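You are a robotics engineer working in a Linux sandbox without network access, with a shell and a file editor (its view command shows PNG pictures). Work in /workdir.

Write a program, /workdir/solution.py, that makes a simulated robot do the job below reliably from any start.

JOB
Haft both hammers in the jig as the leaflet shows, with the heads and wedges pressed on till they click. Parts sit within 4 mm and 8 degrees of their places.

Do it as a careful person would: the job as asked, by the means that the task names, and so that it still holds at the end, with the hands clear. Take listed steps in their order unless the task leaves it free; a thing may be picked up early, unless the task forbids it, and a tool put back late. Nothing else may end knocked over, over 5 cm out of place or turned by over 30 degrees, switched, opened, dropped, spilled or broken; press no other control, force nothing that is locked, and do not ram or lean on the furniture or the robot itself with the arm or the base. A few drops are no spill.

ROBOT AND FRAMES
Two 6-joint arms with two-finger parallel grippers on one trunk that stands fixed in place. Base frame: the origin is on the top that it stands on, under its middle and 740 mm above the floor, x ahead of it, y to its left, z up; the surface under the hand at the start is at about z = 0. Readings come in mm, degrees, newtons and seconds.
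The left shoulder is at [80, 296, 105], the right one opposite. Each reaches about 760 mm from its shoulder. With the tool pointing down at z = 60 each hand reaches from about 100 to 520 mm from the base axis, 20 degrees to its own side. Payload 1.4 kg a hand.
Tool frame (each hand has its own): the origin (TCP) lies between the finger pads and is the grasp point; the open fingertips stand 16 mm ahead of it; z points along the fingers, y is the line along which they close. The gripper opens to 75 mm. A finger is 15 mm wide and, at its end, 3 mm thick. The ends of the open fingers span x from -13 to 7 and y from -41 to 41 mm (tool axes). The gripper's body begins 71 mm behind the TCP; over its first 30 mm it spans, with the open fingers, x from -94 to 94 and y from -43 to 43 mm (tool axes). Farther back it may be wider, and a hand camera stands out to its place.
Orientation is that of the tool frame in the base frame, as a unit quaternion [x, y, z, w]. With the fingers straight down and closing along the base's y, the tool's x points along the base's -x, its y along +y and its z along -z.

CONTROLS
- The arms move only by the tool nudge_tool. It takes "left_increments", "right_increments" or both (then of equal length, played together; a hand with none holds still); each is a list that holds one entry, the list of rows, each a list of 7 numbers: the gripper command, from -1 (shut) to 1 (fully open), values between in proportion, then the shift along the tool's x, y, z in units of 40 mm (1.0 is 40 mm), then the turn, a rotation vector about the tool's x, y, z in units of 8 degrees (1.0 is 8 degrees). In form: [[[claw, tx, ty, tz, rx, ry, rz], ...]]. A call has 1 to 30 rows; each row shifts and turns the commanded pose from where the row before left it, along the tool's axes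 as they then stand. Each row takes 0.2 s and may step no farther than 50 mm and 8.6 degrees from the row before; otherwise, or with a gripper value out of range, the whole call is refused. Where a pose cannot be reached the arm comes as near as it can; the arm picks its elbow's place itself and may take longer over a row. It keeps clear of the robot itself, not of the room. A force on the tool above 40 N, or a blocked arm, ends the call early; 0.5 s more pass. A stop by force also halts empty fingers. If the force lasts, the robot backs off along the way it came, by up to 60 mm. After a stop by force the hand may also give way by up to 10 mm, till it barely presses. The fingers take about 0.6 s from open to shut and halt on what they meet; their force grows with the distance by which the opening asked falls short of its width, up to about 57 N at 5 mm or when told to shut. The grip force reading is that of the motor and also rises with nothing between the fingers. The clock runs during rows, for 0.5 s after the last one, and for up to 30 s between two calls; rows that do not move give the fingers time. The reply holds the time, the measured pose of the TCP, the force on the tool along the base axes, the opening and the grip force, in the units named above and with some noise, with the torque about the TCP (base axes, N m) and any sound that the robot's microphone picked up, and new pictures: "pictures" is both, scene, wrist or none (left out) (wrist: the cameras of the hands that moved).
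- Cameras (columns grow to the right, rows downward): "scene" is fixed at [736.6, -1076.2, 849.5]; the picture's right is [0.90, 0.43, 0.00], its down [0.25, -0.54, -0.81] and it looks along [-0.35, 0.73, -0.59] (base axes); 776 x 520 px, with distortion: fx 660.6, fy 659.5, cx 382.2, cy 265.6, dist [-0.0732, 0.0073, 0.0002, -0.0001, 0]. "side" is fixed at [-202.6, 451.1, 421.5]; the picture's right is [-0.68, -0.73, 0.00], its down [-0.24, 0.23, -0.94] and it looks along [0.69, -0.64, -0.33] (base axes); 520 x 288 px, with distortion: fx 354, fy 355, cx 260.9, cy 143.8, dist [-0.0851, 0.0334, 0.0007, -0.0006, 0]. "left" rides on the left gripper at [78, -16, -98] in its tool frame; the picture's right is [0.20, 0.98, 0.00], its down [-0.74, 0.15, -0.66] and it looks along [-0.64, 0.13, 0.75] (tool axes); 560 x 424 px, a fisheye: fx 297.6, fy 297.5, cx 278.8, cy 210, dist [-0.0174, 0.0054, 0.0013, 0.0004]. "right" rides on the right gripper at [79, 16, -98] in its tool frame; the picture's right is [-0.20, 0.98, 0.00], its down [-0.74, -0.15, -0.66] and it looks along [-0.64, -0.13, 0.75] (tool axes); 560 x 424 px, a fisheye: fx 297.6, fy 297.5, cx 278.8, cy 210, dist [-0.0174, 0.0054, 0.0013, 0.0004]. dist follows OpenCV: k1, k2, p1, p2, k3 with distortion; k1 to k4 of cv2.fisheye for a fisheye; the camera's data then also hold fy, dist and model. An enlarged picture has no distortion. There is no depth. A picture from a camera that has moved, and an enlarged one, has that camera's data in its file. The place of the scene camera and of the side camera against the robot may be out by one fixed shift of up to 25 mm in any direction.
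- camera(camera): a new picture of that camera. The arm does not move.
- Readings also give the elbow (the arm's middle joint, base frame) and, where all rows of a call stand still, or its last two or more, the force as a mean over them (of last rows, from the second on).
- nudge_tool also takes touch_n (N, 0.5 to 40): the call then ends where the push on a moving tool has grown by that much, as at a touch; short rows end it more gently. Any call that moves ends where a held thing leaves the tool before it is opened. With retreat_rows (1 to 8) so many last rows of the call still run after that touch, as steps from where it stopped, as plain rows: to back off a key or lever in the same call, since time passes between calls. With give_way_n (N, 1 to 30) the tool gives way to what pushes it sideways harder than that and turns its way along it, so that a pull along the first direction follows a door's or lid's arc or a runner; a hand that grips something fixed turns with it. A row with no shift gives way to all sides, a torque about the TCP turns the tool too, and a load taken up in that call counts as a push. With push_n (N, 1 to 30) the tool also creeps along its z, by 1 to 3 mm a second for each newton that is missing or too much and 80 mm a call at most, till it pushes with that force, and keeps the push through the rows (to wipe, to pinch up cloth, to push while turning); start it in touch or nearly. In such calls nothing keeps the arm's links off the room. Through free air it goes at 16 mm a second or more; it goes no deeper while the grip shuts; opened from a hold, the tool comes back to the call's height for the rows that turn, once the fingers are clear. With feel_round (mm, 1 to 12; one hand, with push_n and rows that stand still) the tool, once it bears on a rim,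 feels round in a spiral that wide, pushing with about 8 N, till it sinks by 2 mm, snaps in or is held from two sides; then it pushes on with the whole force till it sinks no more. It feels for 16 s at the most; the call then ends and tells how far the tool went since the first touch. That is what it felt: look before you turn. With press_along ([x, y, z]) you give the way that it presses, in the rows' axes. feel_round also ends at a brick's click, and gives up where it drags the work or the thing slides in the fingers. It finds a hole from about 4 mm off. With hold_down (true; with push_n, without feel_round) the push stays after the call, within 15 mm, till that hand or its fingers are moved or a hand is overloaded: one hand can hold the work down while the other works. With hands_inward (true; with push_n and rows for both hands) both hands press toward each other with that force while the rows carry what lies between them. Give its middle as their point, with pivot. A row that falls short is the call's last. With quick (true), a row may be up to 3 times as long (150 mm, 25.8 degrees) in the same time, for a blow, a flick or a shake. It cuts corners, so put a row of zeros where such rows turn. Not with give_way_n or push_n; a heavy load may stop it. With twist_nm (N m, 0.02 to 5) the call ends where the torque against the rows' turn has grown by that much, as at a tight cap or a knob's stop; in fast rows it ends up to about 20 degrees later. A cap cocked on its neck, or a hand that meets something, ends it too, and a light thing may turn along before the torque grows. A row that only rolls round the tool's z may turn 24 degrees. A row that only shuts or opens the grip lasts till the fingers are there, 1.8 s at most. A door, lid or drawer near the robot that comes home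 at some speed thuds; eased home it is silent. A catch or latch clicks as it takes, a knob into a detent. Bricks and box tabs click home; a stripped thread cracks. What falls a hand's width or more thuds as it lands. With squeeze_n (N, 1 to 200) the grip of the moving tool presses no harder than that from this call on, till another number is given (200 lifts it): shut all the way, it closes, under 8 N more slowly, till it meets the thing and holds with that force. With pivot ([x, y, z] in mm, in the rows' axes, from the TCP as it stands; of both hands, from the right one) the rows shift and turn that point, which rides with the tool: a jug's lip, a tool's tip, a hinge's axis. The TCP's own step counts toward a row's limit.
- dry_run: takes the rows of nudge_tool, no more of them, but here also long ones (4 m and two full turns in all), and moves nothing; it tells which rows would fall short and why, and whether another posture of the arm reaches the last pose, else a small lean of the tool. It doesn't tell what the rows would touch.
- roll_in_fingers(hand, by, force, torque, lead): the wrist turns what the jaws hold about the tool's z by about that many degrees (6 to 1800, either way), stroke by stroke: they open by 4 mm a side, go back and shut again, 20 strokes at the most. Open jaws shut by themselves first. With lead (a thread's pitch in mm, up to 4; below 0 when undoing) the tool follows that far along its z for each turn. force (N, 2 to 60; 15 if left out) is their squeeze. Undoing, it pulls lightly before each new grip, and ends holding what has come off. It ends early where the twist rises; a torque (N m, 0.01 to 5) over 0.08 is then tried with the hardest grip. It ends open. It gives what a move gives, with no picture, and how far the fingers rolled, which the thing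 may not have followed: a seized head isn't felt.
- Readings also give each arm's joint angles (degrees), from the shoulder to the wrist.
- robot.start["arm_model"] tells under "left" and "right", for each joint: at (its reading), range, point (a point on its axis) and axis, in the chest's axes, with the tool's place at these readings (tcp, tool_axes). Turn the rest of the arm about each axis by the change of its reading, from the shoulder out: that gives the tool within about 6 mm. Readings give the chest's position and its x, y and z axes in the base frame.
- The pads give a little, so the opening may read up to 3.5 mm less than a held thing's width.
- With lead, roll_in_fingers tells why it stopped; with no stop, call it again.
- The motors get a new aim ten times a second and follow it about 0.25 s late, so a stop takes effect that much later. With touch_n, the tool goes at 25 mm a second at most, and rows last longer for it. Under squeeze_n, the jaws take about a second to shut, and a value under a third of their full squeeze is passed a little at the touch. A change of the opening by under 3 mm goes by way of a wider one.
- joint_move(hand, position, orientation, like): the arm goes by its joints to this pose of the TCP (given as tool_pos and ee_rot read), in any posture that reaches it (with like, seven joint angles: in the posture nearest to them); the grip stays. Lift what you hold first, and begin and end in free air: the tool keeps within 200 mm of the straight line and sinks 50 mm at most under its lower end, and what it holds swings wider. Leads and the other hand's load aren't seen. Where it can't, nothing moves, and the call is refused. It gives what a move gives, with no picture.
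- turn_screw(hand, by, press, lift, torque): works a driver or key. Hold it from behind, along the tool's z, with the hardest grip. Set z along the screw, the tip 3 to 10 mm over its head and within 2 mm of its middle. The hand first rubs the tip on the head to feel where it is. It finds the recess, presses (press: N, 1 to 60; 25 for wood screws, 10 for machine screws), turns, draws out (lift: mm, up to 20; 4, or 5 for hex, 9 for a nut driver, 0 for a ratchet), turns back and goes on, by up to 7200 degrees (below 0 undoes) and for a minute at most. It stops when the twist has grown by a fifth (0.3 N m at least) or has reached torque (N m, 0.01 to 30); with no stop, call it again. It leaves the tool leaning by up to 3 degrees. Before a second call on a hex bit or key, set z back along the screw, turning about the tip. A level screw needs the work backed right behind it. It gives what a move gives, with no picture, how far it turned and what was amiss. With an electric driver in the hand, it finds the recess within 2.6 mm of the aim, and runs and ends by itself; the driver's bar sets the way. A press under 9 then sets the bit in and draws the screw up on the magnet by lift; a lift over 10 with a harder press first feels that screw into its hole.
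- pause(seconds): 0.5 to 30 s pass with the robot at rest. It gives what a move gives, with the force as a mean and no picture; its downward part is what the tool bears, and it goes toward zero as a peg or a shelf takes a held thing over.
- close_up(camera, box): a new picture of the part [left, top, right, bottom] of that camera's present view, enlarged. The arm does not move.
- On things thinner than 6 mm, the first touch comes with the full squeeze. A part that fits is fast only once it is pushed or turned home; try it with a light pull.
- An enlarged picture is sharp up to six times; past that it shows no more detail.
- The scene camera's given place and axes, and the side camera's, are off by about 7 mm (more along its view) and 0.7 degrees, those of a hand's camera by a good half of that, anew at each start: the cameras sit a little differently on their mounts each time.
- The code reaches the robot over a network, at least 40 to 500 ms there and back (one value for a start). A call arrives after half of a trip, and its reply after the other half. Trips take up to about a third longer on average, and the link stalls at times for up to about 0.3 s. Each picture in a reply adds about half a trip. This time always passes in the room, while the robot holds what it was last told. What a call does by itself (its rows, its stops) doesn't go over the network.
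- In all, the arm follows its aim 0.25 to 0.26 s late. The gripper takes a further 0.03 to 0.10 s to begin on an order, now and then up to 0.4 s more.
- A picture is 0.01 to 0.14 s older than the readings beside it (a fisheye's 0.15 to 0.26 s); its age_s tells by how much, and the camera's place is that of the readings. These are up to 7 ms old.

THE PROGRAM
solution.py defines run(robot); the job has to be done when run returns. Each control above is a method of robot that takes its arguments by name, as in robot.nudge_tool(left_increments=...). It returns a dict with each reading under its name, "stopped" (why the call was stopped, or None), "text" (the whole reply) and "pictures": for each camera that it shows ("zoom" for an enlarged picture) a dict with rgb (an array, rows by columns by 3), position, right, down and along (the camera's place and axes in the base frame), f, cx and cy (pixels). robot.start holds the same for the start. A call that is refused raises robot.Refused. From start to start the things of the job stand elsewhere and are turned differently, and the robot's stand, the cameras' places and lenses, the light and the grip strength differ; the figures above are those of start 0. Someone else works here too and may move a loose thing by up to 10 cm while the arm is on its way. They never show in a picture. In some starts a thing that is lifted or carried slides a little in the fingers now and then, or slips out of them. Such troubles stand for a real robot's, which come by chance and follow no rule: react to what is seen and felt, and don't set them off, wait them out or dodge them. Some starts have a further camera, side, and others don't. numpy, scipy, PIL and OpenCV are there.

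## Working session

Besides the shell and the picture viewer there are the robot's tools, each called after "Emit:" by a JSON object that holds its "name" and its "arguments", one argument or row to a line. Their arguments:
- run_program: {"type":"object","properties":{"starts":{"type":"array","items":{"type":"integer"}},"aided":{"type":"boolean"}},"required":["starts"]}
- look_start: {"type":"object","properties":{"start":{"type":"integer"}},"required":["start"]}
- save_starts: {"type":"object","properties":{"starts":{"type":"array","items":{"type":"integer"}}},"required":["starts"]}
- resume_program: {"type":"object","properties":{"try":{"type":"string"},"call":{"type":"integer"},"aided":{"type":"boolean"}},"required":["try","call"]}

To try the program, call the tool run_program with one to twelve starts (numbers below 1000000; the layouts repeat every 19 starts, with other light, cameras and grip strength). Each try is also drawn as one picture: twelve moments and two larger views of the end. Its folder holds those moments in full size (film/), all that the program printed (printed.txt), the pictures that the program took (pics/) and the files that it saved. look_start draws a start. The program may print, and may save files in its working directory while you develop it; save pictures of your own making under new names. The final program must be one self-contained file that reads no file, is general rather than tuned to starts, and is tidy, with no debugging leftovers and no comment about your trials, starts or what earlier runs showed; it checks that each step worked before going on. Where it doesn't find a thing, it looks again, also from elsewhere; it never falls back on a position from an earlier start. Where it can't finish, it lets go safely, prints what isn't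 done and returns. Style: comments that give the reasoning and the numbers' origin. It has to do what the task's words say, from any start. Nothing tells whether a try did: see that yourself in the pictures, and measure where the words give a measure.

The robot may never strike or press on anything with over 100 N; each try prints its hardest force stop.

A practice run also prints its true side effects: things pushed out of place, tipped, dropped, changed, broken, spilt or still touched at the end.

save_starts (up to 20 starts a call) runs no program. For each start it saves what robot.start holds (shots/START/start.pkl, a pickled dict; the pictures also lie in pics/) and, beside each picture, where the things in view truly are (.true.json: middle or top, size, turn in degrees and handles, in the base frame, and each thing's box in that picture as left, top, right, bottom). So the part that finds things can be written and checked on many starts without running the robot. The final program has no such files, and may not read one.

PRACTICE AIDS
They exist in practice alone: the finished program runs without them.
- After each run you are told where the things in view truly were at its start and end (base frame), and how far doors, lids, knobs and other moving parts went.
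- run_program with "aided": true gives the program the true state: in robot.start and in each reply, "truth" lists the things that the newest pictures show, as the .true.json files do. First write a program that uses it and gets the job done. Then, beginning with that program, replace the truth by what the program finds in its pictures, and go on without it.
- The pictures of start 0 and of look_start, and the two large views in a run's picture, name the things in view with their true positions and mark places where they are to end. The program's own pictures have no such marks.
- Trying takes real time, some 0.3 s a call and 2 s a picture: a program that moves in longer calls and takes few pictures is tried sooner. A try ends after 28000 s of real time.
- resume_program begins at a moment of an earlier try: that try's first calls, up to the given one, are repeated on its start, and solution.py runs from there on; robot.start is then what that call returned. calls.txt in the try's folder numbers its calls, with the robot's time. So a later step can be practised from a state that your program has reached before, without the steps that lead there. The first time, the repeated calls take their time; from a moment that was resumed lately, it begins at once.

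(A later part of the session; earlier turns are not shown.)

```bash
cd /workdir; cat src/70_sight*
```

```text
# ---------------------------------------------------------------------------
# Looking
# ---------------------------------------------------------------------------

LEVEL = turn(y=90)      # a level tool that points along x, with its camera below


def on_floor(solid, T):
    """A solid, turned by T, that touches the table with its middle over the origin."""
    return shift(z=-apply(T, solid.corners - solid.middle)[:, 2].min()) @ T @ shift(*-solid.middle)


def lying_poses(name):
    """The ways a thing can lie on the table with its middle at the origin and its length along x."""
    turns = {"shaft": [turn(z=-90) @ turn(x=-90)], "head": [turn(), turn(x=-90)], "wedge": [turn(y=90)]}
    return [on_floor(SHAPES[name], T) for T in turns.get(name.split()[-1], [turn()])]


def on_table(name, T, mm, degrees):
    """The error of a pose that may be off along the table and about the upright."""
    frame = shift(*apply(T, SHAPES[name].middle))
    return spread([mm, mm, 0.4, 0.2, 0.2, degrees], inv(frame) @ T)


class Camera:
    """A hand's camera or the scene camera. Its true mounting is one of the unknowns."""

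    def __init__(self, bench, name, arm=None):
        self.bench, self.belief, self.name, self.arm = bench, bench.belief, name, arm
        self.view = self.wide = View(bench.robot.start["pictures"][name])
        self.mat = None if arm else self.wide.mat       # at the start a hand may see little of the mat
        self.mount = inv(arm.forward(arm.q)) @ self.view.told if arm else self.view.told
        error = [2.5, 2.5, 5.5, 0.4, 0.4, 0.4] if arm else [14, 14, 18, 0.8, 0.8, 0.8]      # the data sheet's
        self.belief.set((name, "mount"), self.mount, spread(error))

    def pose(self):
        mount = self.belief[self.name, "mount"]
        return self.arm.tool() @ mount if self.arm else mount

    def faces(self, point):
        return self.wide.covers(self.wide.project(apply(inv(self.pose()), point)), -40)

    def shoot(self, points=None):
        """Takes a picture, enlarged around some points (base frame) if they are given."""
        size = self.wide.size - 1
        pixels = [0 * size, size] if points is None else self.wide.project(apply(inv(self.pose()), points))
        low, high = np.clip([np.min(pixels, axis=0) - 8, np.max(pixels, axis=0) + 8], 0, size)
        share = max(*(high - low) / size, 1 / 6)
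        if share > 0.7:
            picture = self.bench.call("camera", camera=self.name)["pictures"][self.name]
        else:
            middle = np.clip((low + high) / 2, share * size / 2, size - share * size / 2)
            box = np.r_[middle - share * size / 2, middle + share * size / 2].astype(int).tolist()
            picture = self.bench.call("close_up", camera=self.name, box=box)["pictures"]["zoom"]
        self.view = View(picture, self.mat)
        self.mat = self.view.mat
        if self.arm:
            self.arm.is_at(self.arm.inverse(self.view.told @ inv(self.mount))[0])

    def screens(self, but=()):
        """All that may hide something from this camera, with its pose in the camera's frame."""
        bench, screens = self.bench, []
        for arm in bench.arms:
            tool = arm.tool()
            screens += [(FINGERS[side], tool @ shift(y=side * arm.width / 2), 1.0) for side in FINGERS]
            screens.append((PALM, tool, 2.0))
            if arm is not self.arm:
                balls = bench.balls(arm)
                screens.append((Balls(balls[balls[:, 3] >= 14]), np.eye(4), 0.0))
        screens += [(SHAPES[name], bench.place(name), 0.5) for name in bench.things if name not in but]
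        return [(solid, inv(self.pose()) @ T, margin) for solid, T, margin in screens]

    def fit(self, solid, place, error=0.0, screens=()):
        """Fits a solid, expected at place() and with some more error, to the latest picture."""
        def seen():
            return inv(self.pose()) @ place()

        T, J = self.belief.rates(seen)
        # No fit is better than the shapes are known; that tells most along the line of sight.
        sight = inv(T)[:3, 3] - solid.middle
        floor = spread([0.1] * 3 + [0.1 + 8 / solid.radius] * 3, shift(*-solid.middle))
        floor[:3, :3] += np.outer(sight, sight) * (0.002 + 0.15 / solid.radius) ** 2
        fits = []
        for seed in range(3):       # a wide search may catch on the wrong edges
            fits.append(Fit(self.view, solid, T, J @ self.belief.cov @ J.T + error + floor, screens, seed))
            if fits[-1].share > 0.88 or not fits[-1].searched:
                break
        fit = max(fits, key=Fit.merit)
        fit.floor = floor
        return fit

    def learn(self, place, fit):
        self.belief.learn(lambda: inv(self.pose()) @ place(), fit, fit.floor)

    def see_fingers(self):
        """The open fingers show where on the hand the camera truly sits."""
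        fit = self.fit(OPEN_FINGERS, self.arm.tool, screens=[(PALM, inv(self.pose()) @ self.arm.tool(), 2.0)])
        if fit.share > 0.6:
            self.learn(self.arm.tool, fit)

    def see(self, name, wider=(), least=0.6):
        """Looks for a thing where it is believed to be, and with each of the wider errors if
        that fits better. Returns whether it was found; None if it is out of view."""
        def place():
            return self.bench.place(name)

        screens, best = self.screens([name]), None
        for error in (0.0, *wider):
            fit = self.fit(SHAPES[name], place, error, screens)
            if best is None or fit.share > best[0].share + 0.05 and fit.merit() > best[0].merit():
                best = fit, error
            if best[0].share > 0.93:
                break
        fit, error = best
        if fit.share < least or fit.found < 20:
            return None if fit.edges.count < 35 else False
        self.belief.loosen(name, error)
        self.learn(place, fit)
        return True

    def leaning(self, name, T):
        """The further error of a pose on the table if the thing leans on something: it
        is then tilted, and nearer along the line of sight."""
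        middle = SHAPES[name].middle
        sight = unit(apply(inv(T), self.pose()[:3, 3]) - middle)
        error = spread([0, 0, 0, 12, 12, 12], shift(*-middle))
        error[:3, :3] += np.outer(sight, sight) * 25 ** 2
        return error

    def choose(self, guesses, fallen):
        """Of some guesses (name, pose on the table), takes the one that fits best, if any does."""
        screens = self.screens([name for name, _ in guesses])
        for leans in range(1 + fallen):
            best = 0.72 + 0.06 * leans, None
            for name, T in guesses:
                more = leans * self.leaning(name, T)
                fit = self.fit(SHAPES[name], lambda: T, on_table(name, T, 9, 6) + more, screens)
                if fit.found >= 40 and fit.share > best[0]:
                    best = fit.share, (name, T, more, fit)
            if best[1]:
                name, T, more, fit = best[1]
                self.bench.put(name, T, on_table(name, T, 200, 30) + more)     # the guess came from this picture
                self.learn(lambda: self.bench.place(name), fit)
                return name
        return None

    def spots(self, name, most=3):
        """Where on the table a thing may lie, by colour alone: poses at which points inside
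        it show its material and points around it do not. The best come first."""
        bench, solid, lying, eye = self.bench, SHAPES[name], lying_poses(name)[0], self.pose()
        corners = apply(lying, solid.corners[-40:] if name == "jig" else solid.corners)
        half, middle = np.ptp(corners, axis=0) / 2, (corners.min(0) + corners.max(0)) / 2
        like = self.view.mask(STEEL if "head" in name else SHINY if "wedge" in name else WOOD)
        pitch = min(7, 0.6 * half[1])
        centres = np.mgrid[-60:760:pitch, -760:760:pitch, 0:1].reshape(3, -1).T
        centres[:, 2] = middle[2] + bench.ground(centres) * ("wedge" in name)

        def read(points):
            pixels = self.view.project(apply(inv(eye), points))
            index = np.clip(np.rint(pixels), 0, self.view.size - 1).astype(int)
            return np.where(self.view.covers(pixels), like[index[..., 1], index[..., 0]], 0.4)

        slant = norm(centres[:, :2] - eye[:2, 3]) / np.maximum(eye[2, 3] - centres[:, 2], 1)
        keep = np.flatnonzero((read(centres) > 0.6) & (slant < 2.6) & (bench.to_leaflet(centres) > 0))
        feet = Balls(np.vstack([POLE] + [moved(shift(*arm.foot), np.vstack([PLATE, LINKS[0]])) for arm in bench.arms]))
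        for other, T, margin in self.screens([name]) + [(feet, inv(eye), 0.0)]:
            keep = keep[~other.hides(inv(T)[:3, 3], apply(inv(eye @ T), centres[keep]), margin + half[2] / 4)]
        if not len(keep):
            return []
        keep = keep[::len(keep) // 3000 + 1]
        centres, blur = centres[keep], half[2] * slant[keep] + pitch
        inner = np.array([[x, y, 0] for x in np.linspace(-0.85, 0.85, 7) for y in (-0.4, 0.4)]) * half
        ring = np.array([[x, y, 0] for x in np.linspace(-0.8, 0.8, 5) for y in (-1, 1)] + [[-1, 0, 0], [1, 0, 0]] * 2)
        outer = ring * half + np.trunc(ring) * blur[:, None, None]
        yaws = np.arange(0, 180, min(400 / half[0], 12))
        scores = np.array([read(centres[:, None] + apply(turn(z=yaw), inner)).mean(1)
                           - read(centres[:, None] + apply(turn(z=yaw), outer)).mean(1) for yaw in yaws])
        found = []
        while len(found) < most and scores.max() > 0.55:
            yaw, at = np.unravel_index(scores.argmax(), scores.shape)
            found.append(shift(*centres[at] - middle[2] * UP) @ turn(z=yaws[yaw]))
            scores[:, norm(centres - centres[at]) < max(0.7 * half[0], 35)] = 0
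        return found

    def find(self, wanted, fallen=False):
        """Searches a new picture for things that lie on the table, and enlarges each likely
        spot to tell which thing it is and which way round. Returns the names found."""
        bench, found, tried = self.bench, [], []
        self.shoot()
        for name, spot in [(name, spot) for name in wanted for spot in self.spots(name)]:
            kind = name.split()[-1]
            if name in found or any(other == kind and norm(p - spot[:3, 3]) < 30 for other, p in tried):
                continue
            tried.append((kind, spot[:3, 3]))
            alike = [other for other in wanted if other.endswith(kind) and other not in found]
            self.shoot(apply(spot @ lying_poses(name)[0], SHAPES[name].corners * 1.15))
            if kind == "shaft":     # against the mat, hickory reads about 0.62 red and ash 0.43
                red = self.tint(apply(spot, np.linspace((-80, 0, 12), (80, 0, 12), 17)))[0]
                alike = [other for other in alike if ("hickory" in other) == (red > 0.53)]
            guesses = [(other, spot @ turn(z=yaw) @ T) for other in alike for T in lying_poses(other) for yaw in (0, 180)]
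            if kind in ("jig", "rack"):     # alike from both sides: the front faces the robot, or the way it did
                back = bench.place(name)[:3, 1] if name in self.belief.slots else spot[:3, 3]
                guesses = [max(guesses, key=lambda guess: guess[1][:3, 1] @ back)]
            found.append(self.choose(guesses, fallen and name in STROKES))
            if found[-1] == "rack":
                self.tell_ends()
                bench.place_wedges()
        return [name for name in found if name]

    def tint(self, points):
        """The middling tints, against the mat, at some points in the latest picture."""
        return np.median(tints(self.view.colours(self.view.project(apply(inv(self.pose()), points)))), axis=0) - self.mat

    def tell_ends(self):
        """The rack looks the same from both ends, but the wide wedge's top is brass."""
        bench, top = self.bench, np.array([[0, y, RACK_FLOOR + WEDGE_LENGTH] for y in np.linspace(-3, 3, 5)])
        narrow, wide = [self.tint(apply(bench.place("rack") @ shift(hammer.slot), top))[1] for hammer in HAMMERS]
        if narrow > wide and len(bench.racked) == 2:
            bench.put("rack", lambda: bench.place("rack") @ turn(z=180), 0.0)

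    def aimed(self, target, azimuth, elevation, distance, roll=0.0):
        """The tool pose from which the camera sees a point in the free part of its picture,
        which is 20 degrees from the tool's z toward the fingers."""
        sight = shift(*target) @ turn(z=azimuth) @ turn(y=elevation) @ LEVEL @ shift(z=-distance)
        return sight @ turn(z=roll) @ turn(y=20) @ shift(*-self.mount[:3, 3])
```

```bash
cd /workdir; cat src/80_job*
```

```text
# ---------------------------------------------------------------------------
# Finding, taking and laying down
# ---------------------------------------------------------------------------

FORWARD = turn(z=90) @ LEVEL        # a level tool that points along y, closing along x
GAPE = 22.0     # by how much the jaws open wider than what they are to take
HOVER = 40.0    # from how far off a grasp is begun
ROLL = 10.0     # by how many degrees an oval shaft may roll between the pads


def hover(name):
    """A wedge needs less, and there is little room for the hand's camera behind the rack."""
    return 22.0 if "wedge" in name else HOVER


def best_of(options, slack):
    """Of (cost, option) pairs, the best one that is possible: each mm or degree by which
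    slack(option) falls short of 10 adds one to its cost."""
    best, least = None, np.inf
    for cost, option in sorted(options, key=lambda pair: pair[0]):
        if cost >= least:
            break
        spare = slack(option)
        if spare >= 0 and cost + max(10 - spare, 0) < least:
            best, least = option, cost + max(10 - spare, 0)
    return best


def raised(T, by):
    return shift(z=by) @ T


def tip_at(T, tilt=0.0):
    """The tool pose with the fingertips' leading corner at T, the tool pitched about it."""
    return T @ turn(y=tilt) @ shift(6 * np.sign(tilt), 0, -16)


def around(point, size):
    return point + size * np.array(list(itertools.product((-0.7, 0.7), (-0.7, 0.7), (-1, 1))))


def squared(name, T):
    """A thing's pose T in the tool's frame, once the jaws have centred it and turned it true."""
    axis, long = np.argmax(np.abs(T[1, :3])), np.argmax(np.ptp(SHAPES[name].corners, axis=0))
    normal = T[:3, axis] * np.sign(T[1, axis])
    twist = unit(np.cross(normal, (0, 1, 0))) * angle_between(normal, np.array([0, 1.0, 0]))
    x, y, z = apply(T, np.where(np.arange(3) == long, inv(T)[:3, 3], SHAPES[name].middle))
    return shift(x, 0, z) @ turn(*twist) @ shift(-x, -y, -z) @ T


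class Hands:
    """One arm works; the other one, the helper, lends its camera."""

    def __init__(self, robot):
        self.bench = bench = Bench(robot)
        self.belief = bench.belief
        self.cameras = {arm: Camera(bench, arm.hand, arm) for arm in bench.arms}
        self.scene, self.scene_is_true = Camera(bench, "scene"), False
        self.main = bench.arms[0]
        self.work_with(self.main)

    def work_with(self, arm):
        self.arm, self.helper = sorted(self.bench.arms, key=lambda other: other is not arm)
        self.eye, self.side_eye = self.cameras[self.arm], self.cameras[self.helper]

    def go(self, arm, T):
        q, room = arm.solve(T)
        if room < 0:
            raise Trouble(f"the {arm.hand} arm cannot reach there")
        self.bench.travel(arm, q)

    def look_at(self, camera, target, azimuth=0, elevation=50, distance=250, roll=0, past=()):
        """Takes a hand's camera to about such a view of a point, clear of the things named
        in past. The azimuth counts from the line from the arm's foot."""
        arm, space = camera.arm, Space(self.bench, camera.arm)
        azimuth += heading(target - arm.foot)

        def slack(view):
            T = camera.aimed(target, *view)
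            for name in past:
                back = inv(self.bench.place(name))
                if SHAPES[name].hides(apply(back @ T, camera.mount[:3, 3]), apply(back, [target]), 14).any():
                    return -1
            return space.slack([T], 25)

        view = best_of([(abs(a) / 3 + abs(e) / 3 + abs(d) / 12 + abs(r) / 6,
                         (azimuth + a, elevation + e, distance + d, roll + r))
                        for a in (0, -10, 10, -20, 20, -32, 32, -45, 45) for e in (0, -12, 12, -24, 24)
                        for d in (0, -45, 50, 110, 190) for r in (0, -35, 35)], slack)
        if view:
            self.go(arm, camera.aimed(target, *view))
        return bool(view)

    def watch(self, names, point, size, cameras=None):
        """Looks closely at the things around a point, and returns those seen. It takes two
        views to tell depth, so the scene camera stands in for a hand's that misses something.
        What is held may have slid along the pads."""
        seen, whole = set(), 0
        for camera in cameras or [self.eye, self.side_eye] + [self.scene] * self.scene_is_true:
            if whole < 2 and camera.faces(point):
                camera.shoot(around(point, size))
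                found = {name for name in names if camera.see(
                    name, [spread([5, 0.3, 5, 3, 6, 0.7], self.belief[name])] * (name == self.arm.held))}
                seen, whole = seen | found, whole + ({names[0], names[-1]} <= found)
        return seen

    def spot_jig(self):
        """With both hands drawn in, clear of everything, looks about for the jig."""
        for swing, arm in itertools.product((FOLDED[0], 50, -10, 75, -35), self.bench.arms):
            arm.follow([np.r_[swing, FOLDED[1:]]], rest=2)
            if self.cameras[arm].find(["jig"]) or self.scene.find(["jig"]):
                return
        raise Lost("the jig was not found")

    def find_jig(self):
        """The arm nearer to the jig is the main one. Views of the jig then tell where the scene
        camera truly is and, from several postures, the joints' errors."""
        bench = self.bench
        for arm, camera in self.cameras.items():        # back first: the leaflet may be close ahead
            arm.follow([np.r_[arm.q[0], -15, 100, 75, 90, 0], np.r_[arm.q[0], FOLDED[1:]], FOLDED], rest=2)
            camera.shoot()
            camera.see_fingers()
        self.spot_jig()
        bench.site = bench.place("jig")
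        middle = apply(bench.site, (0, 0, 40))
        self.main = min(bench.arms, key=lambda arm: norm(arm.foot - middle))
        self.work_with(self.main)
        self.scene.shoot(around(middle, 200))
        self.scene_is_true = bool(self.scene.see("jig", least=0.7))
        views = [(self.eye, view) for view in ((0, 50, 280, 0), (-25, 45, 260, -70), (25, 45, 260, 70), (0, 22, 260, 0))]
        views += [(self.side_eye, view) for view in ((0, 40, 330, 50), (0, 30, 330, -40))]
        for camera, view in views:
            if self.look_at(camera, middle, *view):
                camera.shoot()
                camera.see("jig")
        bench.site = bench.place("jig")

    def find(self, wanted, lost_at=None):
        """Sweeps the table till the wanted things are found: where one was lost, around
        the jig, then all that the arms can reach. The scene camera follows each sweep."""
        bench, fallen = self.bench, lost_at is not None
        bench.forget(wanted)

        def missing():
            return [name for name in wanted if name not in bench.things]

        def rings(centre, radii, angles):
            return [centre + apply(turn(z=angle), (r, 0, 0)) for r in radii for angle in angles]

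        by_jig = apply(bench.site, [(0, -130, 0), (220, -20, 0), (-220, -20, 0), (330, -60, 0), (-330, -60, 0), (0, -220, 0),
                                    (-250, -170, 0), (250, -170, 0), (320, 90, 0), (-320, 90, 0), (0, 100, 0)])
        sweeps = [(self.eye, 55, [lost_at * [1, 1, 0]])] if fallen else []
        sweeps += [(self.eye, 55, by_jig), (self.side_eye, 50, by_jig)]
        sweeps += [(camera, 55, rings(camera.arm.foot, (450, 240), range(-80, 81, 40))) for camera in (self.eye, self.side_eye)]
        sweeps += [(self.eye, 35, by_jig)]
        for camera, elevation, targets in sweeps:
            bench.travel(self.helper if camera is self.eye else self.arm, FOLDED)
            for target in targets:
                if missing() and self.look_at(camera, target, 0, elevation, 320):
                    camera.find(missing(), fallen)
            if missing() and self.scene_is_true:
                self.scene.find(missing(), fallen)
            if not missing():
                return
        raise Lost(f"not found: {', '.join(missing())}")

    def room_to_take(self, name, width):
        """A function that tells the slack for a grasp of the thing at some pose."""
        space = Space(self.bench, self.arm, ["table"] + ["rack"] * ("wedge" in name), width + GAPE, without=[name])
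        return lambda T: space.slack([T, raised(T, hover(name))])

    def confirm(self, name):
        """Checks that a thing still is where it was, since someone else works here too."""
        before = self.bench.place(name)
        self.eye.shoot(apply(before, SHAPES[name].corners))
        wider = [on_table(name, before, 4, 4)]
        if name in STROKES and name not in self.bench.racked:
            wider.append(on_table(name, before, 8, 6) + self.eye.leaning(name, before) / 4)
        if not self.eye.see(name, wider, 0.7):
            raise Trouble(f"the {name} is not where it was")

    def seize(self, name, grasp, width, away=UP):
        """Grips a thing. grasp is the tool's pose in the thing's frame; the hand comes from away."""
        bench, arm = self.bench, self.arm

        def off(by):
            return shift(*by * away) @ bench.place(name) @ grasp

        arm.opening = width + GAPE
        self.go(arm, off(hover(name)))
        for thing in ["rack"] * (name in bench.racked) + [name]:
            self.confirm(thing)
        arm.straight(off(hover(name) - 10))
        arm.straight(off(1), 10)
        arm.settle(off(0), (0, 0, 12), (1.5, 1.5, 1.2, 1.5, 1.5, 1.5), 4)
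        if norm(gap(off(0), arm.tool())[:3]) > 5:
            raise Trouble(f"something is in the way of the fingers at the {name}")
        in_hand = squared(name, inv(arm.tool()) @ bench.place(name))
        arm.grip(0)
        if not max(width - 5, 1.2) < arm.width < width + 2:     # the pads give by up to 3.5 mm
            arm.grip(width + GAPE)
            raise Trouble(f"the jaws did not close on the {name}")
        arm.held = name
        bench.racked.discard(name)
        bench.put(name, in_hand, spread([1.5, 0.2, 1.5, 1.5, 2, 0.7], in_hand) + spread([0] * 5 + [0.7 * ROLL * ("shaft" in name)]))

    def take(self, name, grasp, width):
        self.seize(name, grasp, width)
        self.arm.straight(raised(self.arm.tool(self.arm.goal), hover(name)), 10, rest=2)
        self.look_in_hand()

    def look_in_hand(self):
        name = self.arm.held
        self.watch([name], apply(self.bench.place(name), SHAPES[name].middle), SHAPES[name].radius, [self.eye])

    def let_go(self, gape=GAPE):
        arm = self.arm
        arm.unload()
        arm.opening = min(arm.width + 1.5 + gape, 75)
        arm.follow([arm.q], rest=3)

    def lay_down(self, where, gape=GAPE):
        """Lets go of the held thing at a pose on the table, or as near as the fingertips allow."""
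        arm, name = self.arm, self.arm.held
        self.go(arm, raised(where @ inv(self.belief[name]), HOVER))
        self.look_in_hand()
        T = where @ inv(self.belief[name])
        T = raised(T, max(0, 2 - apply(T, [(x, y * arm.width, 16) for x in (-6, 6) for y in (-0.5, 0.5)])[:, 2].min()))
        arm.straight(raised(T, 4), 10)
        arm.settle(T, apply(self.belief[name], SHAPES[name].middle), (3, 3, 1, 2, 2, 2), 3)
        self.let_go(gape)

    def free_spots(self, near):
        """Poses on the table within easy reach, at a cost that grows with the way from a point."""
        foot, from_jig = self.main.foot, inv(self.bench.site)
        points = [foot + apply(turn(z=a), (r, 0, 0)) for r in (230, 270, 310, 350, 400) for a in range(-80, 81, 10)]
        return [(norm(p - near) / 60 + abs(norm(p - foot) - 310) / 30, shift(*p) @ turn(z=yaw))
                for p in points if p[0] > 130 and abs(p[1]) < 560 and apply(from_jig, p)[1] < 70
                for yaw in range(0, 360, 30)]

    def put_aside(self):
        """Lays the held thing on any free spot, any way up that the hand can manage."""
        arm, name = self.arm, self.arm.held
        space, to_tool = Space(self.bench, arm, ["table"], arm.width + GAPE), inv(self.belief[name])
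        ways = [(abs(pitch) / 3 + bool(roll), on_floor(SHAPES[name], turn(y=pitch) @ turn(x=roll) @ lying_poses(name)[0]))
                for roll in (0, 90, 180, 270) for pitch in (0, -15, 15, -30, 30)]
        options = [(cost + more, spot @ way) for cost, spot in self.free_spots(arm.tool()[:3, 3]) for more, way in ways]
        where = best_of(options, lambda T: space.slack([T @ to_tool, raised(T @ to_tool, HOVER)], 8))
        if where is None:
            raise Trouble(f"there is no room to lay the {name} down")
        self.lay_down(where)

    def move(self, name, grasps, width, then, roll=0.0):
        """Takes a thing by the best of some grasps, with the other arm if the main one can't,
        and lays it on a free spot where then(its pose) leaves slack. With roll it is set
        on an edge, from which it topples onto its side."""
        bench, solid, lying = self.bench, SHAPES[name], self.bench.place(name)
        release = rest = lying_poses(name)[-1]
        gape, leave = GAPE, np.eye(4)
        if roll:
            release, rest = on_floor(solid, turn(x=-roll)), shift(y=15) @ on_floor(solid, turn(x=-90))
            gape, leave = 1.5, shift(z=-HOVER)
        spots = self.free_spots(lying[:3, 3])

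        def plan(grasps):
            to_take = self.room_to_take(name, width)
            for _ in range(6):
                grasp = best_of(grasps, lambda grasp: to_take(lying @ grasp))
                if grasp is None:
                    return None
                grasps = [pair for pair in grasps if norm(gap(pair[1], grasp)[3:]) > 12]
                in_hand = squared(name, inv(grasp))
                space = Space(bench, self.arm, ["table"], width + gape, (name, in_hand))

                def slack(spot):
                    T = spot @ release @ inv(in_hand)
                    room = space.slack([T, T @ leave, raised(T, HOVER)], 8)
                    return room if room < 0 else min(room, then(spot @ rest))

                spot = best_of(spots, slack)
                if spot is not None:
                    return grasp, spot

        way = plan(grasps)
        if not way:
            self.work_with(self.helper)
            bench.travel(self.helper, FOLDED)
            way = plan(grasps)
        if not way:
            raise Trouble(f"neither arm can move the {name}")
        self.take(name, way[0], width)
        self.lay_down(way[1] @ release, gape)
        self.arm.straight(self.arm.tool() @ leave if roll else raised(self.arm.tool(), HOVER), 6)
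        bench.put(name, way[1] @ rest, on_table(name, way[1] @ rest, 4, 4))
        self.work_with(self.main)
        bench.travel(self.helper, FOLDED)

    def slide_rack(self, spots, then=lambda T: 10):
        """Moves the rack, just clear of the table, to the best of some spots that leaves slack."""
        bench, arm, start = self.bench, self.arm, self.bench.place("rack")
        bench.forget(bench.racked)
        to_take = self.room_to_take("rack", 40)
        grasps = [(abs(tilt) / 10, turn(z=yaw) @ tip_at(shift(z=5) @ DOWN, tilt)) for yaw in (0, 180) for tilt in (0, -20, 20)]
        grasps = [(cost, grasp) for cost, grasp in grasps if to_take(start @ grasp) >= 0]

        def slack(option):
            spot, grasp = option
            room = to_take(spot @ grasp)
            room = room if room < 0 else min(room, then(spot))
            if room < 0:
                return room
            way = [between(start @ grasp, spot @ grasp, share) for share in np.linspace(0.2, 1, 9)]
            return min(room, Space(bench, arm, ["table"], 40, ("rack", inv(grasp))).slack(way) + 5)

        option = best_of([(cost + more, (spot, grasp)) for cost, spot in spots for more, grasp in grasps], slack)
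        try:
            if option is None:
                raise Trouble("there is no better place for the rack")
            spot, grasp = option
            self.seize("rack", grasp, 40)
            for T in (raised(start, 6), raised(spot, 6), raised(spot, 2)):
                arm.straight(T @ inv(self.belief["rack"]))
            arm.settle(spot @ inv(self.belief["rack"]), (0, 0, 12), (2, 2, 1, 2, 2, 2), 3)
            self.let_go()
            arm.straight(raised(arm.tool(), HOVER))
            bench.put("rack", spot, on_table("rack", spot, 3, 3))
            self.confirm("rack")
        finally:
            bench.place_wedges()
```

```bash
cd /workdir; cat src/90_job*
```

```text
# ---------------------------------------------------------------------------
# The job
# ---------------------------------------------------------------------------

class Job(Hands):
    def __init__(self, robot):
        super().__init__(robot)
        self.done, self.attempt, self.rack_was = [], 0, None
        self.to_rack = None     # while a wedge is on its way back to the rack: how it is to stand there

    def seat(self, name):
        """The pose at which a part is home. A head takes the jig's direction, as its eye
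        lets it turn a little on the tenon."""
        hammer, jig = HAMMER_OF[name], self.bench.place("jig")
        if name == hammer.shaft:
            return jig @ shift(hammer.socket, 0, SOCKET_FLOOR)
        if name == hammer.wedge and self.to_rack is not None:
            return self.bench.pocket(name) @ self.to_rack
        top = self.bench.place(hammer.shaft) @ shift(z=hammer.length)
        if name == hammer.head:
            return pose(apply(top, (0, 0, -hammer.head_height / 2)), jig[:3, :3])
        return top @ shift(z=-SLOT_DEPTH)

    def miss(self, name):
        return gap(self.seat(name), self.bench.place(name))

    def is_in(self, name):
        """Whether a part is at least started into its place."""
        miss = self.miss(name)
        return norm(miss[:2]) < 6 and -STROKES[name] < miss[2] < STROKES[name] - 1

    def leading_point(self, name):
        return np.array([0, 0, SHAPES[name].corners[:, 2].min()])

    def over(self, name, height):
        """The tool pose that holds a part so high above where it first touches."""
        return raised(self.seat(name), STROKES[name] + height) @ inv(self.belief[name])

    def enter(self, name, beside, size, within, elevation):
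        """Starts the held part into its place among the things beside it, to within so many
        mm. The last 2 mm and the first few inside are left to one joint, which the others
        cannot spoil. If it still catches on the rim, places round about are tried."""
        arm, tip = self.arm, self.leading_point(name)

        def mouth():
            return apply(raised(self.seat(name), STROKES[name]), tip)

        def look():
            seen = self.watch([*beside, name], mouth() + 8 * UP, size)
            if beside[0] not in seen:
                raise Trouble(f"the {beside[0]} is not where it was")
            return apply(self.belief[name], tip)

        self.go(arm, self.over(name, 25))
        for azimuth, ring in ((0, 0), (40, 1.5 * within), (-40, 3 * within)):
            self.look_at(self.side_eye, mouth(), azimuth, elevation, 280,
                         past=[other for other in self.bench.things if other not in (name, *beside)])
            for height in (12, 4):
                look()
                arm.straight(self.over(name, height), 10, rest=2)
            for aside in [(0, 0), *oval(ring, ring, 6 if ring else 1)]:
                point = look()
                q = arm.solve(shift(*aside) @ self.over(name, 0))[0]
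                down = arm.plumb(q, point)
                arm.settle(arm.tool(q - 2 * down), point, (within, within, 1.0, 1.5, 1.5, 2), 8)
                arm.follow([arm.goal + down * depth for depth in (2, 4, 6, 8, 9)], 10, rest=1)
                if mouth()[2] - apply(arm.tool(), point)[2] > 3.5:
                    return
                arm.goal = arm.q
                arm.follow([arm.q - 4 * down], 10, rest=1)
            arm.straight(self.over(name, 25))
            self.belief.loosen(name, spread([1.5, 0.3, 1.5, 1, 1, 1], self.belief[name]))
        raise Trouble(f"the {name} did not go in")

    def lower(self, name, stride):
        """Lowers the held part toward its seat and turns it true, each stride from where the
        last one has left it, so that no strain builds up."""
        arm, tip, short = self.arm, self.leading_point(name), np.inf
        while True:
            T = self.seat(name)
            off = apply(self.bench.place(name), tip) - apply(T, tip)
            if short - off[2] < 1 or off[2] < 1.5 and short < np.inf:
                return
            arm.goal, short = arm.q, off[2]
            arm.straight(shift(*off - min(stride, short) * UP) @ T @ inv(self.belief[name]), 6)

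    def press(self, name, q, point, most=32, way=-UP):
        """From the joint angles q, presses with a point of the tool, harder and harder, till the
        part clicks or the arm can do no more."""
        arm = self.arm
        arm.goal, arm.lead, most = q, np.zeros(6), min(most, arm.might(q, way, point))
        with contextlib.suppress(Trouble):
            for force in [*range(4, most, 4), most]:
                if name not in self.bench.clicked:
                    arm.follow([q], 14, force * unit(way), point, rest=1)
        arm.follow([arm.q], 14, rest=2)

    def release(self, name):
        """Lets go of a part in its place and draws the hand back."""
        bench, arm = self.bench, self.arm
        self.let_go()
        bench.put(name, lambda: self.seat(name), spread([0.5, 0.5, 3, 1, 1, 4]))
        if self.to_rack is not None:
            self.to_rack = None
            bench.racked.add(name)
            bench.place_wedges()
        arm.straight(raised(arm.tool(), HOVER) if "wedge" in name else arm.tool() @ shift(z=-HOVER))

    def sits(self, name):
        """Of the 4 mm and 8 degrees allowed, some are kept for the error of measuring; fewer
        if a part has been set anew and is still no better."""
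        miss, (mm, degrees) = self.miss(name), (2.5, 5) if self.attempt < 3 else (3.3, 7)
        return norm(miss[:3]) < mm and norm(miss[3:]) < degrees

    def check(self, name, beside, size):
        """Measures how a part sits. A wedge that has clicked is fast as it is."""
        top = apply(self.seat(name), (0, 0, SHAPES[name].corners[:, 2].max() - size / 4))
        if name not in self.watch([*beside, name], top, size):
            self.look_at(self.eye, top, 0, 25, 170)
            if name not in self.watch([*beside, name], top, size):
                raise Trouble(f"the {name} is not seen in its place")
        clicked, miss = name in self.bench.clicked, self.miss(name)
        if not (clicked or "shaft" in name or self.attempt >= 3 and miss[2] < 0.7):
            raise Trouble(f"the {name} has not clicked")
        if not (self.sits(name) or clicked and "wedge" in name):
            raise Trouble(f"the {name} sits {norm(miss[:3]):.1f} mm and {norm(miss[3:]):.1f} degrees off")

    def stand_shaft(self, name):
        bench, arm, hammer = self.bench, self.arm, HAMMER_OF[name]

        def grasp_at(height, tilt):
            return tip_at(shift(0, hammer.butt[1] / 2 - 3.5, height) @ FORWARD, tilt)

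        def see_slot(camera):
            """An oval's outline tells little of how it is turned; the slot in its top tells it well."""
            top = apply(bench.place(name), (0, 0, hammer.length - 8))
            self.look_at(camera, top, 0, 40, 190)
            self.watch([name], top, 25, [camera])

        width, seat, standing = hammer.butt[0] - 1.5, self.seat(name), self.is_in(name)
        if bench.place(name)[2, 1] > 0.5:
            bench.put(name, lambda: bench.place(name) @ turn(z=180), 0.0)
        to_take, at_jig = self.room_to_take(name, width), Space(bench, arm, opening=width + GAPE, without=[name])

        def slack(grasp):
            way = [seat @ turn(z=roll) @ grasp @ shift(z=-back) for roll in (-ROLL, ROLL) for back in (0, HOVER / 2, HOVER)]
            return at_jig.slack([raised(seat @ grasp, STROKES[name] + 25), *way], 3)

        # A low grasp with the tool nose down lets the hand's camera see the butt.
        grasps = [(abs(tilt - 15) / 4 + abs(height - 85) / 10, grasp_at(height, tilt))
                  for tilt in range(-25, 36, 5) for height in range(85, 165, 10)]
        grasp = best_of(grasps, slack)
        if grasp is None:
            raise Trouble("the jig is out of reach")
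        if standing:
            self.seize(name, grasp, width, -(seat @ grasp)[:3, 2])
            see_slot(self.side_eye)
        else:
            direct = best_of(grasps, lambda grasp: min(to_take(bench.place(name) @ grasp), slack(grasp)))
            if direct is None:      # it lies too far out, or the wrong way round
                self.move(name, [(abs(tilt) / 8 + abs(height - 115) / 10, grasp_at(height, tilt) @ turn(z=flip))
                                 for tilt in range(-40, 41, 10) for height in range(55, 170, 20) for flip in (0, 180)],
                          width, lambda T: to_take(T @ grasp))
            self.take(name, grasp if direct is None else direct, width)
            self.go(arm, self.over(name, 25))
            see_slot(self.side_eye)
            self.enter(name, ["jig"], 45, 0.6, 28)
        self.lower(name, 12)
        self.release(name)
        self.watch([name], apply(seat, (0, 0, 150)), 150)
        self.look_at(self.eye, apply(seat, (0, 0, hammer.length - 8)), 0, 30, 150)
        self.check(name, [], 25)

    def mount_head(self, name):
        """The wrist cannot point down at the height of the shafts' tops, so a head has to come
        in a level hand, held by its eye faces. For that it is first toppled onto its side:
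        set down at 57 degrees, it is well past the 45 at which a square block tips over."""
        bench, hammer = self.bench, HAMMER_OF[name]
        height = hammer.head_height
        grasp = tip_at(shift(-27, hammer.head_width / 2 - 3.5) @ turn(x=-90))
        if self.is_in(name):
            self.seize(name, grasp, height, -self.seat(name)[:3, 1])
        else:
            to_take = self.room_to_take(name, height)
            if bench.place(name)[2, 1] > -0.7 or to_take(bench.place(name) @ grasp) < 0:
                on_side = bench.place(name)[2, 1] < -0.7
                grasps = [(abs(pitch) / 6 + abs(roll) / 2, turn(x=90 * on_side) @ turn(z=yaw) @ tip_at(
                    shift(-4 + pitch / 6, 0, 9.5 - height / 2 + abs(roll) / 6) @ DOWN @ turn(x=roll), pitch))
                          for yaw in (0, 180) for pitch in range(-45, 36, 5) for roll in (0, -8, 8, -16, 16, -24, 24)]
                self.move(name, grasps, height if on_side else hammer.head_width,
                          lambda T: to_take(T @ grasp), 0 if on_side else 57)
            self.take(name, grasp, height)
            self.enter(name, [hammer.shaft], 55, 0.4, -6)
        self.lower(name, 8)
        self.press(name, self.arm.q, self.belief[name][:3, 3], 8)
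        self.release(name)
        self.belief.loosen(hammer.shaft, spread([0.3, 0.3, 0.3, 0.5, 0.5, 3]))
        if name not in bench.clicked:
            self.drive_home(name)
        self.check(name, [hammer.shaft], 70)

    def drive_home(self, name):
        """A tight head takes some 20 N, more than a level hand can give. So the fingertips press
        from above, on either side of the eye, where the tenon does not come through. Pushing
        a little away from the robot as well eases the wrist."""
        arm, hammer, tips = self.arm, HAMMER_OF[name], np.array([6, 0, 16.0])
        opening = 0.85 * hammer.butt[0]
        space = Space(self.bench, arm, [name, hammer.shaft], opening)

        def on_top(hold, height=0):
            return raised(self.seat(name) @ hold, hammer.head_height / 2 + height)

        holds = [(abs(yaw) / 10, turn(z=90 + yaw) @ tip_at(DOWN, tilt)) for yaw in range(-30, 31, 10) for tilt in range(-60, -24, 5)]
        hold = best_of([(cost - arm.might(arm.solve(on_top(hold))[0], -UP, tips), hold) for cost, hold in holds],
                       lambda hold: space.slack([on_top(hold), on_top(hold, 35)]))
        if hold is None:
            raise Trouble(f"the top of the {name} is out of reach")
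        arm.opening = opening
        self.go(arm, on_top(hold, 35))
        if name not in self.watch([hammer.shaft, name], self.seat(name)[:3, 3], 65) or not self.is_in(name):
            raise Trouble(f"the {name} is not seen on its shaft")
        arm.straight(on_top(hold, 15), 10, rest=2)
        arm.settle(on_top(hold, 14), tips, (1, 1, 2, 2, 2, 2), 3)
        arm.straight(on_top(hold), 8)
        q, ahead = arm.goal, unit(on_top(hold)[:3, 2] * [1, 1, 0])
        for lean in (0, 0.15, 0.15):
            self.press(name, q, tips, way=lean * ahead - UP)
        arm.straight(on_top(hold, HOVER))
        self.belief.loosen(name, spread([0.3, 0.3, 4, 0.5, 0.5, 3]))
        self.belief.loosen(hammer.shaft, spread([0.3, 0.3, 0.3, 0.5, 0.5, 3]))

    def shift_rack(self, then):
        """Slides the rack to the nearest place T where then(T, space) leaves a good slack."""
        bench, rack = self.bench, self.bench.place("rack")
        self.rack_was = rack if self.rack_was is None else self.rack_was
        space = Space(bench, self.arm, ["table"], 13 + GAPE, without=["rack", *bench.racked])
        self.slide_rack([(np.hypot(x, y) / 20 + abs(yaw) / 15, shift(x, y) @ rack @ turn(z=yaw))
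                         for x in range(-160, 161, 20) for y in range(-160, 161, 20) for yaw in (0, -20, 20)],
                        lambda T: then(T, space))

    def rack_wedge(self, name):
        """A fallen wedge can only be pinched by its edges, and a hand that holds it so cannot
        reach the slot. It is stood in the rack again. Standing it up turns the hand by a right
        angle, which the table allows only from about half of that, one way or the other."""
        bench, arm, width = self.bench, self.arm, np.ptp(SHAPES[name].corners[:, 1])

        def pinch(tilt, yaw, at=WEDGE_LENGTH - 7):      # with the fingertips on the table
            return shift(2.3, 0, at) @ turn(y=-90) @ turn(z=yaw) @ tip_at(DOWN, tilt)

        def to_stand(option, rack, space):
            T = rack @ shift(HAMMER_OF[name].slot, 0, RACK_FLOOR) @ option[1] @ option[0]
            return space.slack([T, raised(T, HOVER)], 1)

        def possible(options):
            space = Space(bench, arm, ["rack"], width + GAPE, without=[name])
            return [(cost, option) for cost, option in options if to_stand(option, bench.place("rack"), space) >= 0]

        if not arm.held:
            options = [(0, (pinch(*way), turn(z=flip))) for way in ((-42, 180), (-45, 180), (30, 0), (32, 0)) for flip in (0, 180)]
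            if not possible(options):
                self.shift_rack(lambda T, space: max(to_stand(option, T, space) for _, option in options) - 2)
            options, to_take = possible(options), self.room_to_take(name, width)
            if not best_of(options, lambda option: to_take(bench.place(name) @ option[0])):
                across, along = ([(abs(tilt) / 8, pinch(tilt, yaw + side, WEDGE_LENGTH / 2)) for tilt in range(-40, 31, 10)
                                  for yaw in (0, 180)] for side in (0, 90))
                fits = best_of(across, lambda grasp: to_take(bench.place(name) @ grasp)) is not None
                self.move(name, *((across, width) if fits else (along, WEDGE_LENGTH)),
                          lambda T: max([to_take(T @ option[0]) for _, option in options], default=-1))
            option = best_of(options, lambda option: to_take(bench.place(name) @ option[0]))
            if not option:
                raise Trouble(f"the {name} cannot be taken as it lies")
            self.to_rack = option[1]
            self.take(name, option[0], width)
        if not self.is_in(name):
            self.enter(name, ["rack"], 45, 0.7, 30)
        self.lower(name, 6)
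        self.release(name)

    def set_wedge(self, name):
        """A wedge is taken by its flat faces, with the tool already tilted as far as it has to
        be up at the head. Where the rack stands too near the arm's foot for that, it is moved."""
        bench, arm, hammer = self.bench, self.arm, HAMMER_OF[name]
        if self.to_rack is not None or not (arm.held or name in bench.racked or self.is_in(name)):
            self.rack_wedge(name)
        seat, at_jig = self.seat(name), Space(bench, arm, [hammer.head, hammer.shaft], 4 + GAPE, without=[name])
        grasps = [(abs(tilt + 45) / 4, turn(z=90) @ tip_at(shift(z=WEDGE_LENGTH - 10) @ DOWN, tilt))
                  for tilt in range(-60, -24, 5)]
        grasps = [(cost, grasp) for cost, grasp in grasps if at_jig.slack([seat @ grasp, raised(seat @ grasp, HOVER)]) > 0
                  and arm.might(arm.solve(seat @ grasp)[0], -UP, (0, 0, 10)) >= 15]
        if not grasps:
            raise Trouble("the jig is out of reach")
        options = [(cost, (turn(z=flip), grasp)) for cost, grasp in grasps for flip in (0, 180)]

        def best_option():
            to_take = self.room_to_take(name, 4)
            return best_of(options, lambda option: to_take(bench.place(name) @ option[0] @ option[1]))

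        def from_rack(rack, space):
            return min(max(space.slack([T, raised(T, hover(name))]) for T in (
                rack @ shift(HAMMER_OF[wedge].slot, 0, RACK_FLOOR) @ flip @ grasp for _, (flip, grasp) in options))
                for wedge in bench.racked) - 6

        if self.is_in(name) and not arm.held:
            self.seize(name, min(grasps, key=lambda pair: pair[0])[1], 4)
        elif not arm.held:
            option = best_option() or self.shift_rack(from_rack) or best_option()
            if not option:
                raise Trouble(f"the {name} is out of reach")
            bench.put(name, lambda: bench.place(name) @ option[0], 0.0)
            self.take(name, option[1], 4)
        if not self.is_in(name):
            self.enter(name, [hammer.head, hammer.shaft], 35, 0.7, 25)
        self.lower(name, 6)
        self.press(name, arm.q, self.belief[name][:3, 3])
        self.release(name)
        self.check(name, [hammer.head, hammer.shaft], 40)

    def return_rack(self, _):
        self.slide_rack([(np.hypot(x, y) / 2, shift(x, y) @ self.rack_was) for x in (-15, 0, 15) for y in (-15, 0, 15)])

    def free_hand(self):
        """After a mishap: leaves what is held in a safe place and gets the hand clear. Only a
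        wedge stays in the hand, since it is hard to pick up from the table."""
        arm = self.arm
        with contextlib.suppress(Trouble):
            arm.follow([arm.q], rest=2)     # tells whether the load is still there
        if arm.held in STROKES and self.is_in(arm.held):
            self.release(arm.held)
        elif arm.held and "wedge" not in arm.held:
            self.put_aside()
        space = Space(self.bench, arm)
        if space.clearance(arm.q) < 15:
            ways = [raised(arm.tool() @ shift(z=-back), up) for back, up in ((0, 30), (30, 0), (20, 20), (0, 0))]
            arm.straight(max(ways[:1 if arm.held else None], key=lambda T: space.slack([T])), 10)
        self.work_with(self.main)

    def check_jig(self):
        """If the jig has been moved, finds it again. The parts in it have gone with it."""
        bench, before = self.bench, self.bench.place("jig")
        middle = apply(before, (0, 0, 40))
        for camera in [self.scene] * self.scene_is_true + [self.side_eye]:
            if camera is self.scene or self.look_at(camera, middle, 0, 40, 330):
                camera.shoot(around(middle, 150))
                if camera.see("jig", [on_table("jig", before, 5, 3)], 0.7):
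                    break
        else:
            for arm in bench.arms:
                bench.travel(arm, FOLDED)
            things = bench.things
            bench.forget(["jig", *self.done])
            try:
                self.spot_jig()
            finally:
                bench.things = things
        for name in self.done:
            bench.put(name, lambda: self.seat(name), spread([0.4, 0.4, 0.3, 0.4, 0.4, 4]))

    def is_at(self, name, place, error):
        """Looks whether a part is at place(), give or take an error."""
        top = apply(place(), (0, 0, SHAPES[name].corners[:, 2].max()))
        self.bench.put(name, place, error)
        self.look_at(self.eye, top, 0, 25, 200)
        return name in self.watch([name], top, min(1.5 * SHAPES[name].radius, 60))

    def recover(self, name):
        """Finds out where a part has got to: into its place, into the rack or onto the table."""
        bench = self.bench
        self.free_hand()
        self.check_jig()
        if self.arm.held and self.to_rack is None:
            return
        last = bench.place(name)[:3, 3]
        if not self.arm.held and name in STROKES:
            self.to_rack, off = None, last - self.seat(name)[:3, 3]
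            if norm(off[:2]) < 30 and off[2] > -15 and self.is_at(
                    name, lambda: raised(self.seat(name), 4), spread([0.7, 0.7, 5, 2, 2, 5])):
                return
        if name == "rack" or "wedge" in name:
            bench.forget({*bench.racked, name} - {self.arm.held})
            self.find(["rack"], bench.place("rack")[:3, 3])
            if name == "rack" or self.arm.held:
                return
            bench.racked.add(name)
            if self.is_at(name, lambda: bench.pocket(name), spread([0.5, 0.5, 2, 3, 3, 3])):
                return
            bench.racked.remove(name)
        self.find([name], last)

    def insist(self, step, name):
        searches = 0
        for self.attempt in range(8):
            try:
                if self.attempt:
                    self.recover(name)
                self.bench.travel(self.helper, FOLDED)
                self.bench.listen_for = name
                return step(name)
            except Trouble as trouble:
                print(f"Trouble with the {name}: {trouble}.")
                searches += isinstance(trouble, Lost)
                if searches == 2:
                    break
        raise Trouble(f"the {name} could not be put in its place")

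    def do(self):
        """The leaflet's order: both shafts, both heads, both wedges. The hammer farther from
        the helper comes first each time, so that the other does not block its view."""
        self.find_jig()
        self.find(["rack"] + [name for hammer in HAMMERS for name in (hammer.shaft, hammer.head)])
        hammers = sorted(HAMMERS, key=lambda hammer: -norm(self.seat(hammer.shaft)[:3, 3] - self.helper.foot))
        for k, step in enumerate((self.stand_shaft, self.mount_head, self.set_wedge)):
            for hammer in hammers:
                self.insist(step, hammer[k])
                self.done.append(hammer[k])
        for hammer in hammers:      # pressing the wedge may have turned a hammer in its socket
            if abs(self.miss(hammer.head)[5]) > 6:
                self.insist(self.mount_head, hammer.head)
        if self.rack_was is not None:
            self.insist(self.return_rack, "rack")

    def withdraw(self):
        for _ in range(3):
            with contextlib.suppress(Trouble):
                self.free_hand()
                if self.arm.held:
                    self.put_aside()
                for arm in (self.helper, self.arm):
                    self.bench.travel(arm, FOLDED)
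                return
        raise Trouble("the hands could not be drawn back")


def run(robot):
    job = Job(robot)
    for part in (job.do, job.withdraw):
        try:
            part()
        except Trouble as trouble:
            print(f"Stopped: {trouble}.")
    left = [name for name in STROKES if name not in job.done]
    print(f"Not done: {', '.join(left)}." if left else "Both hammers are hafted.")
```

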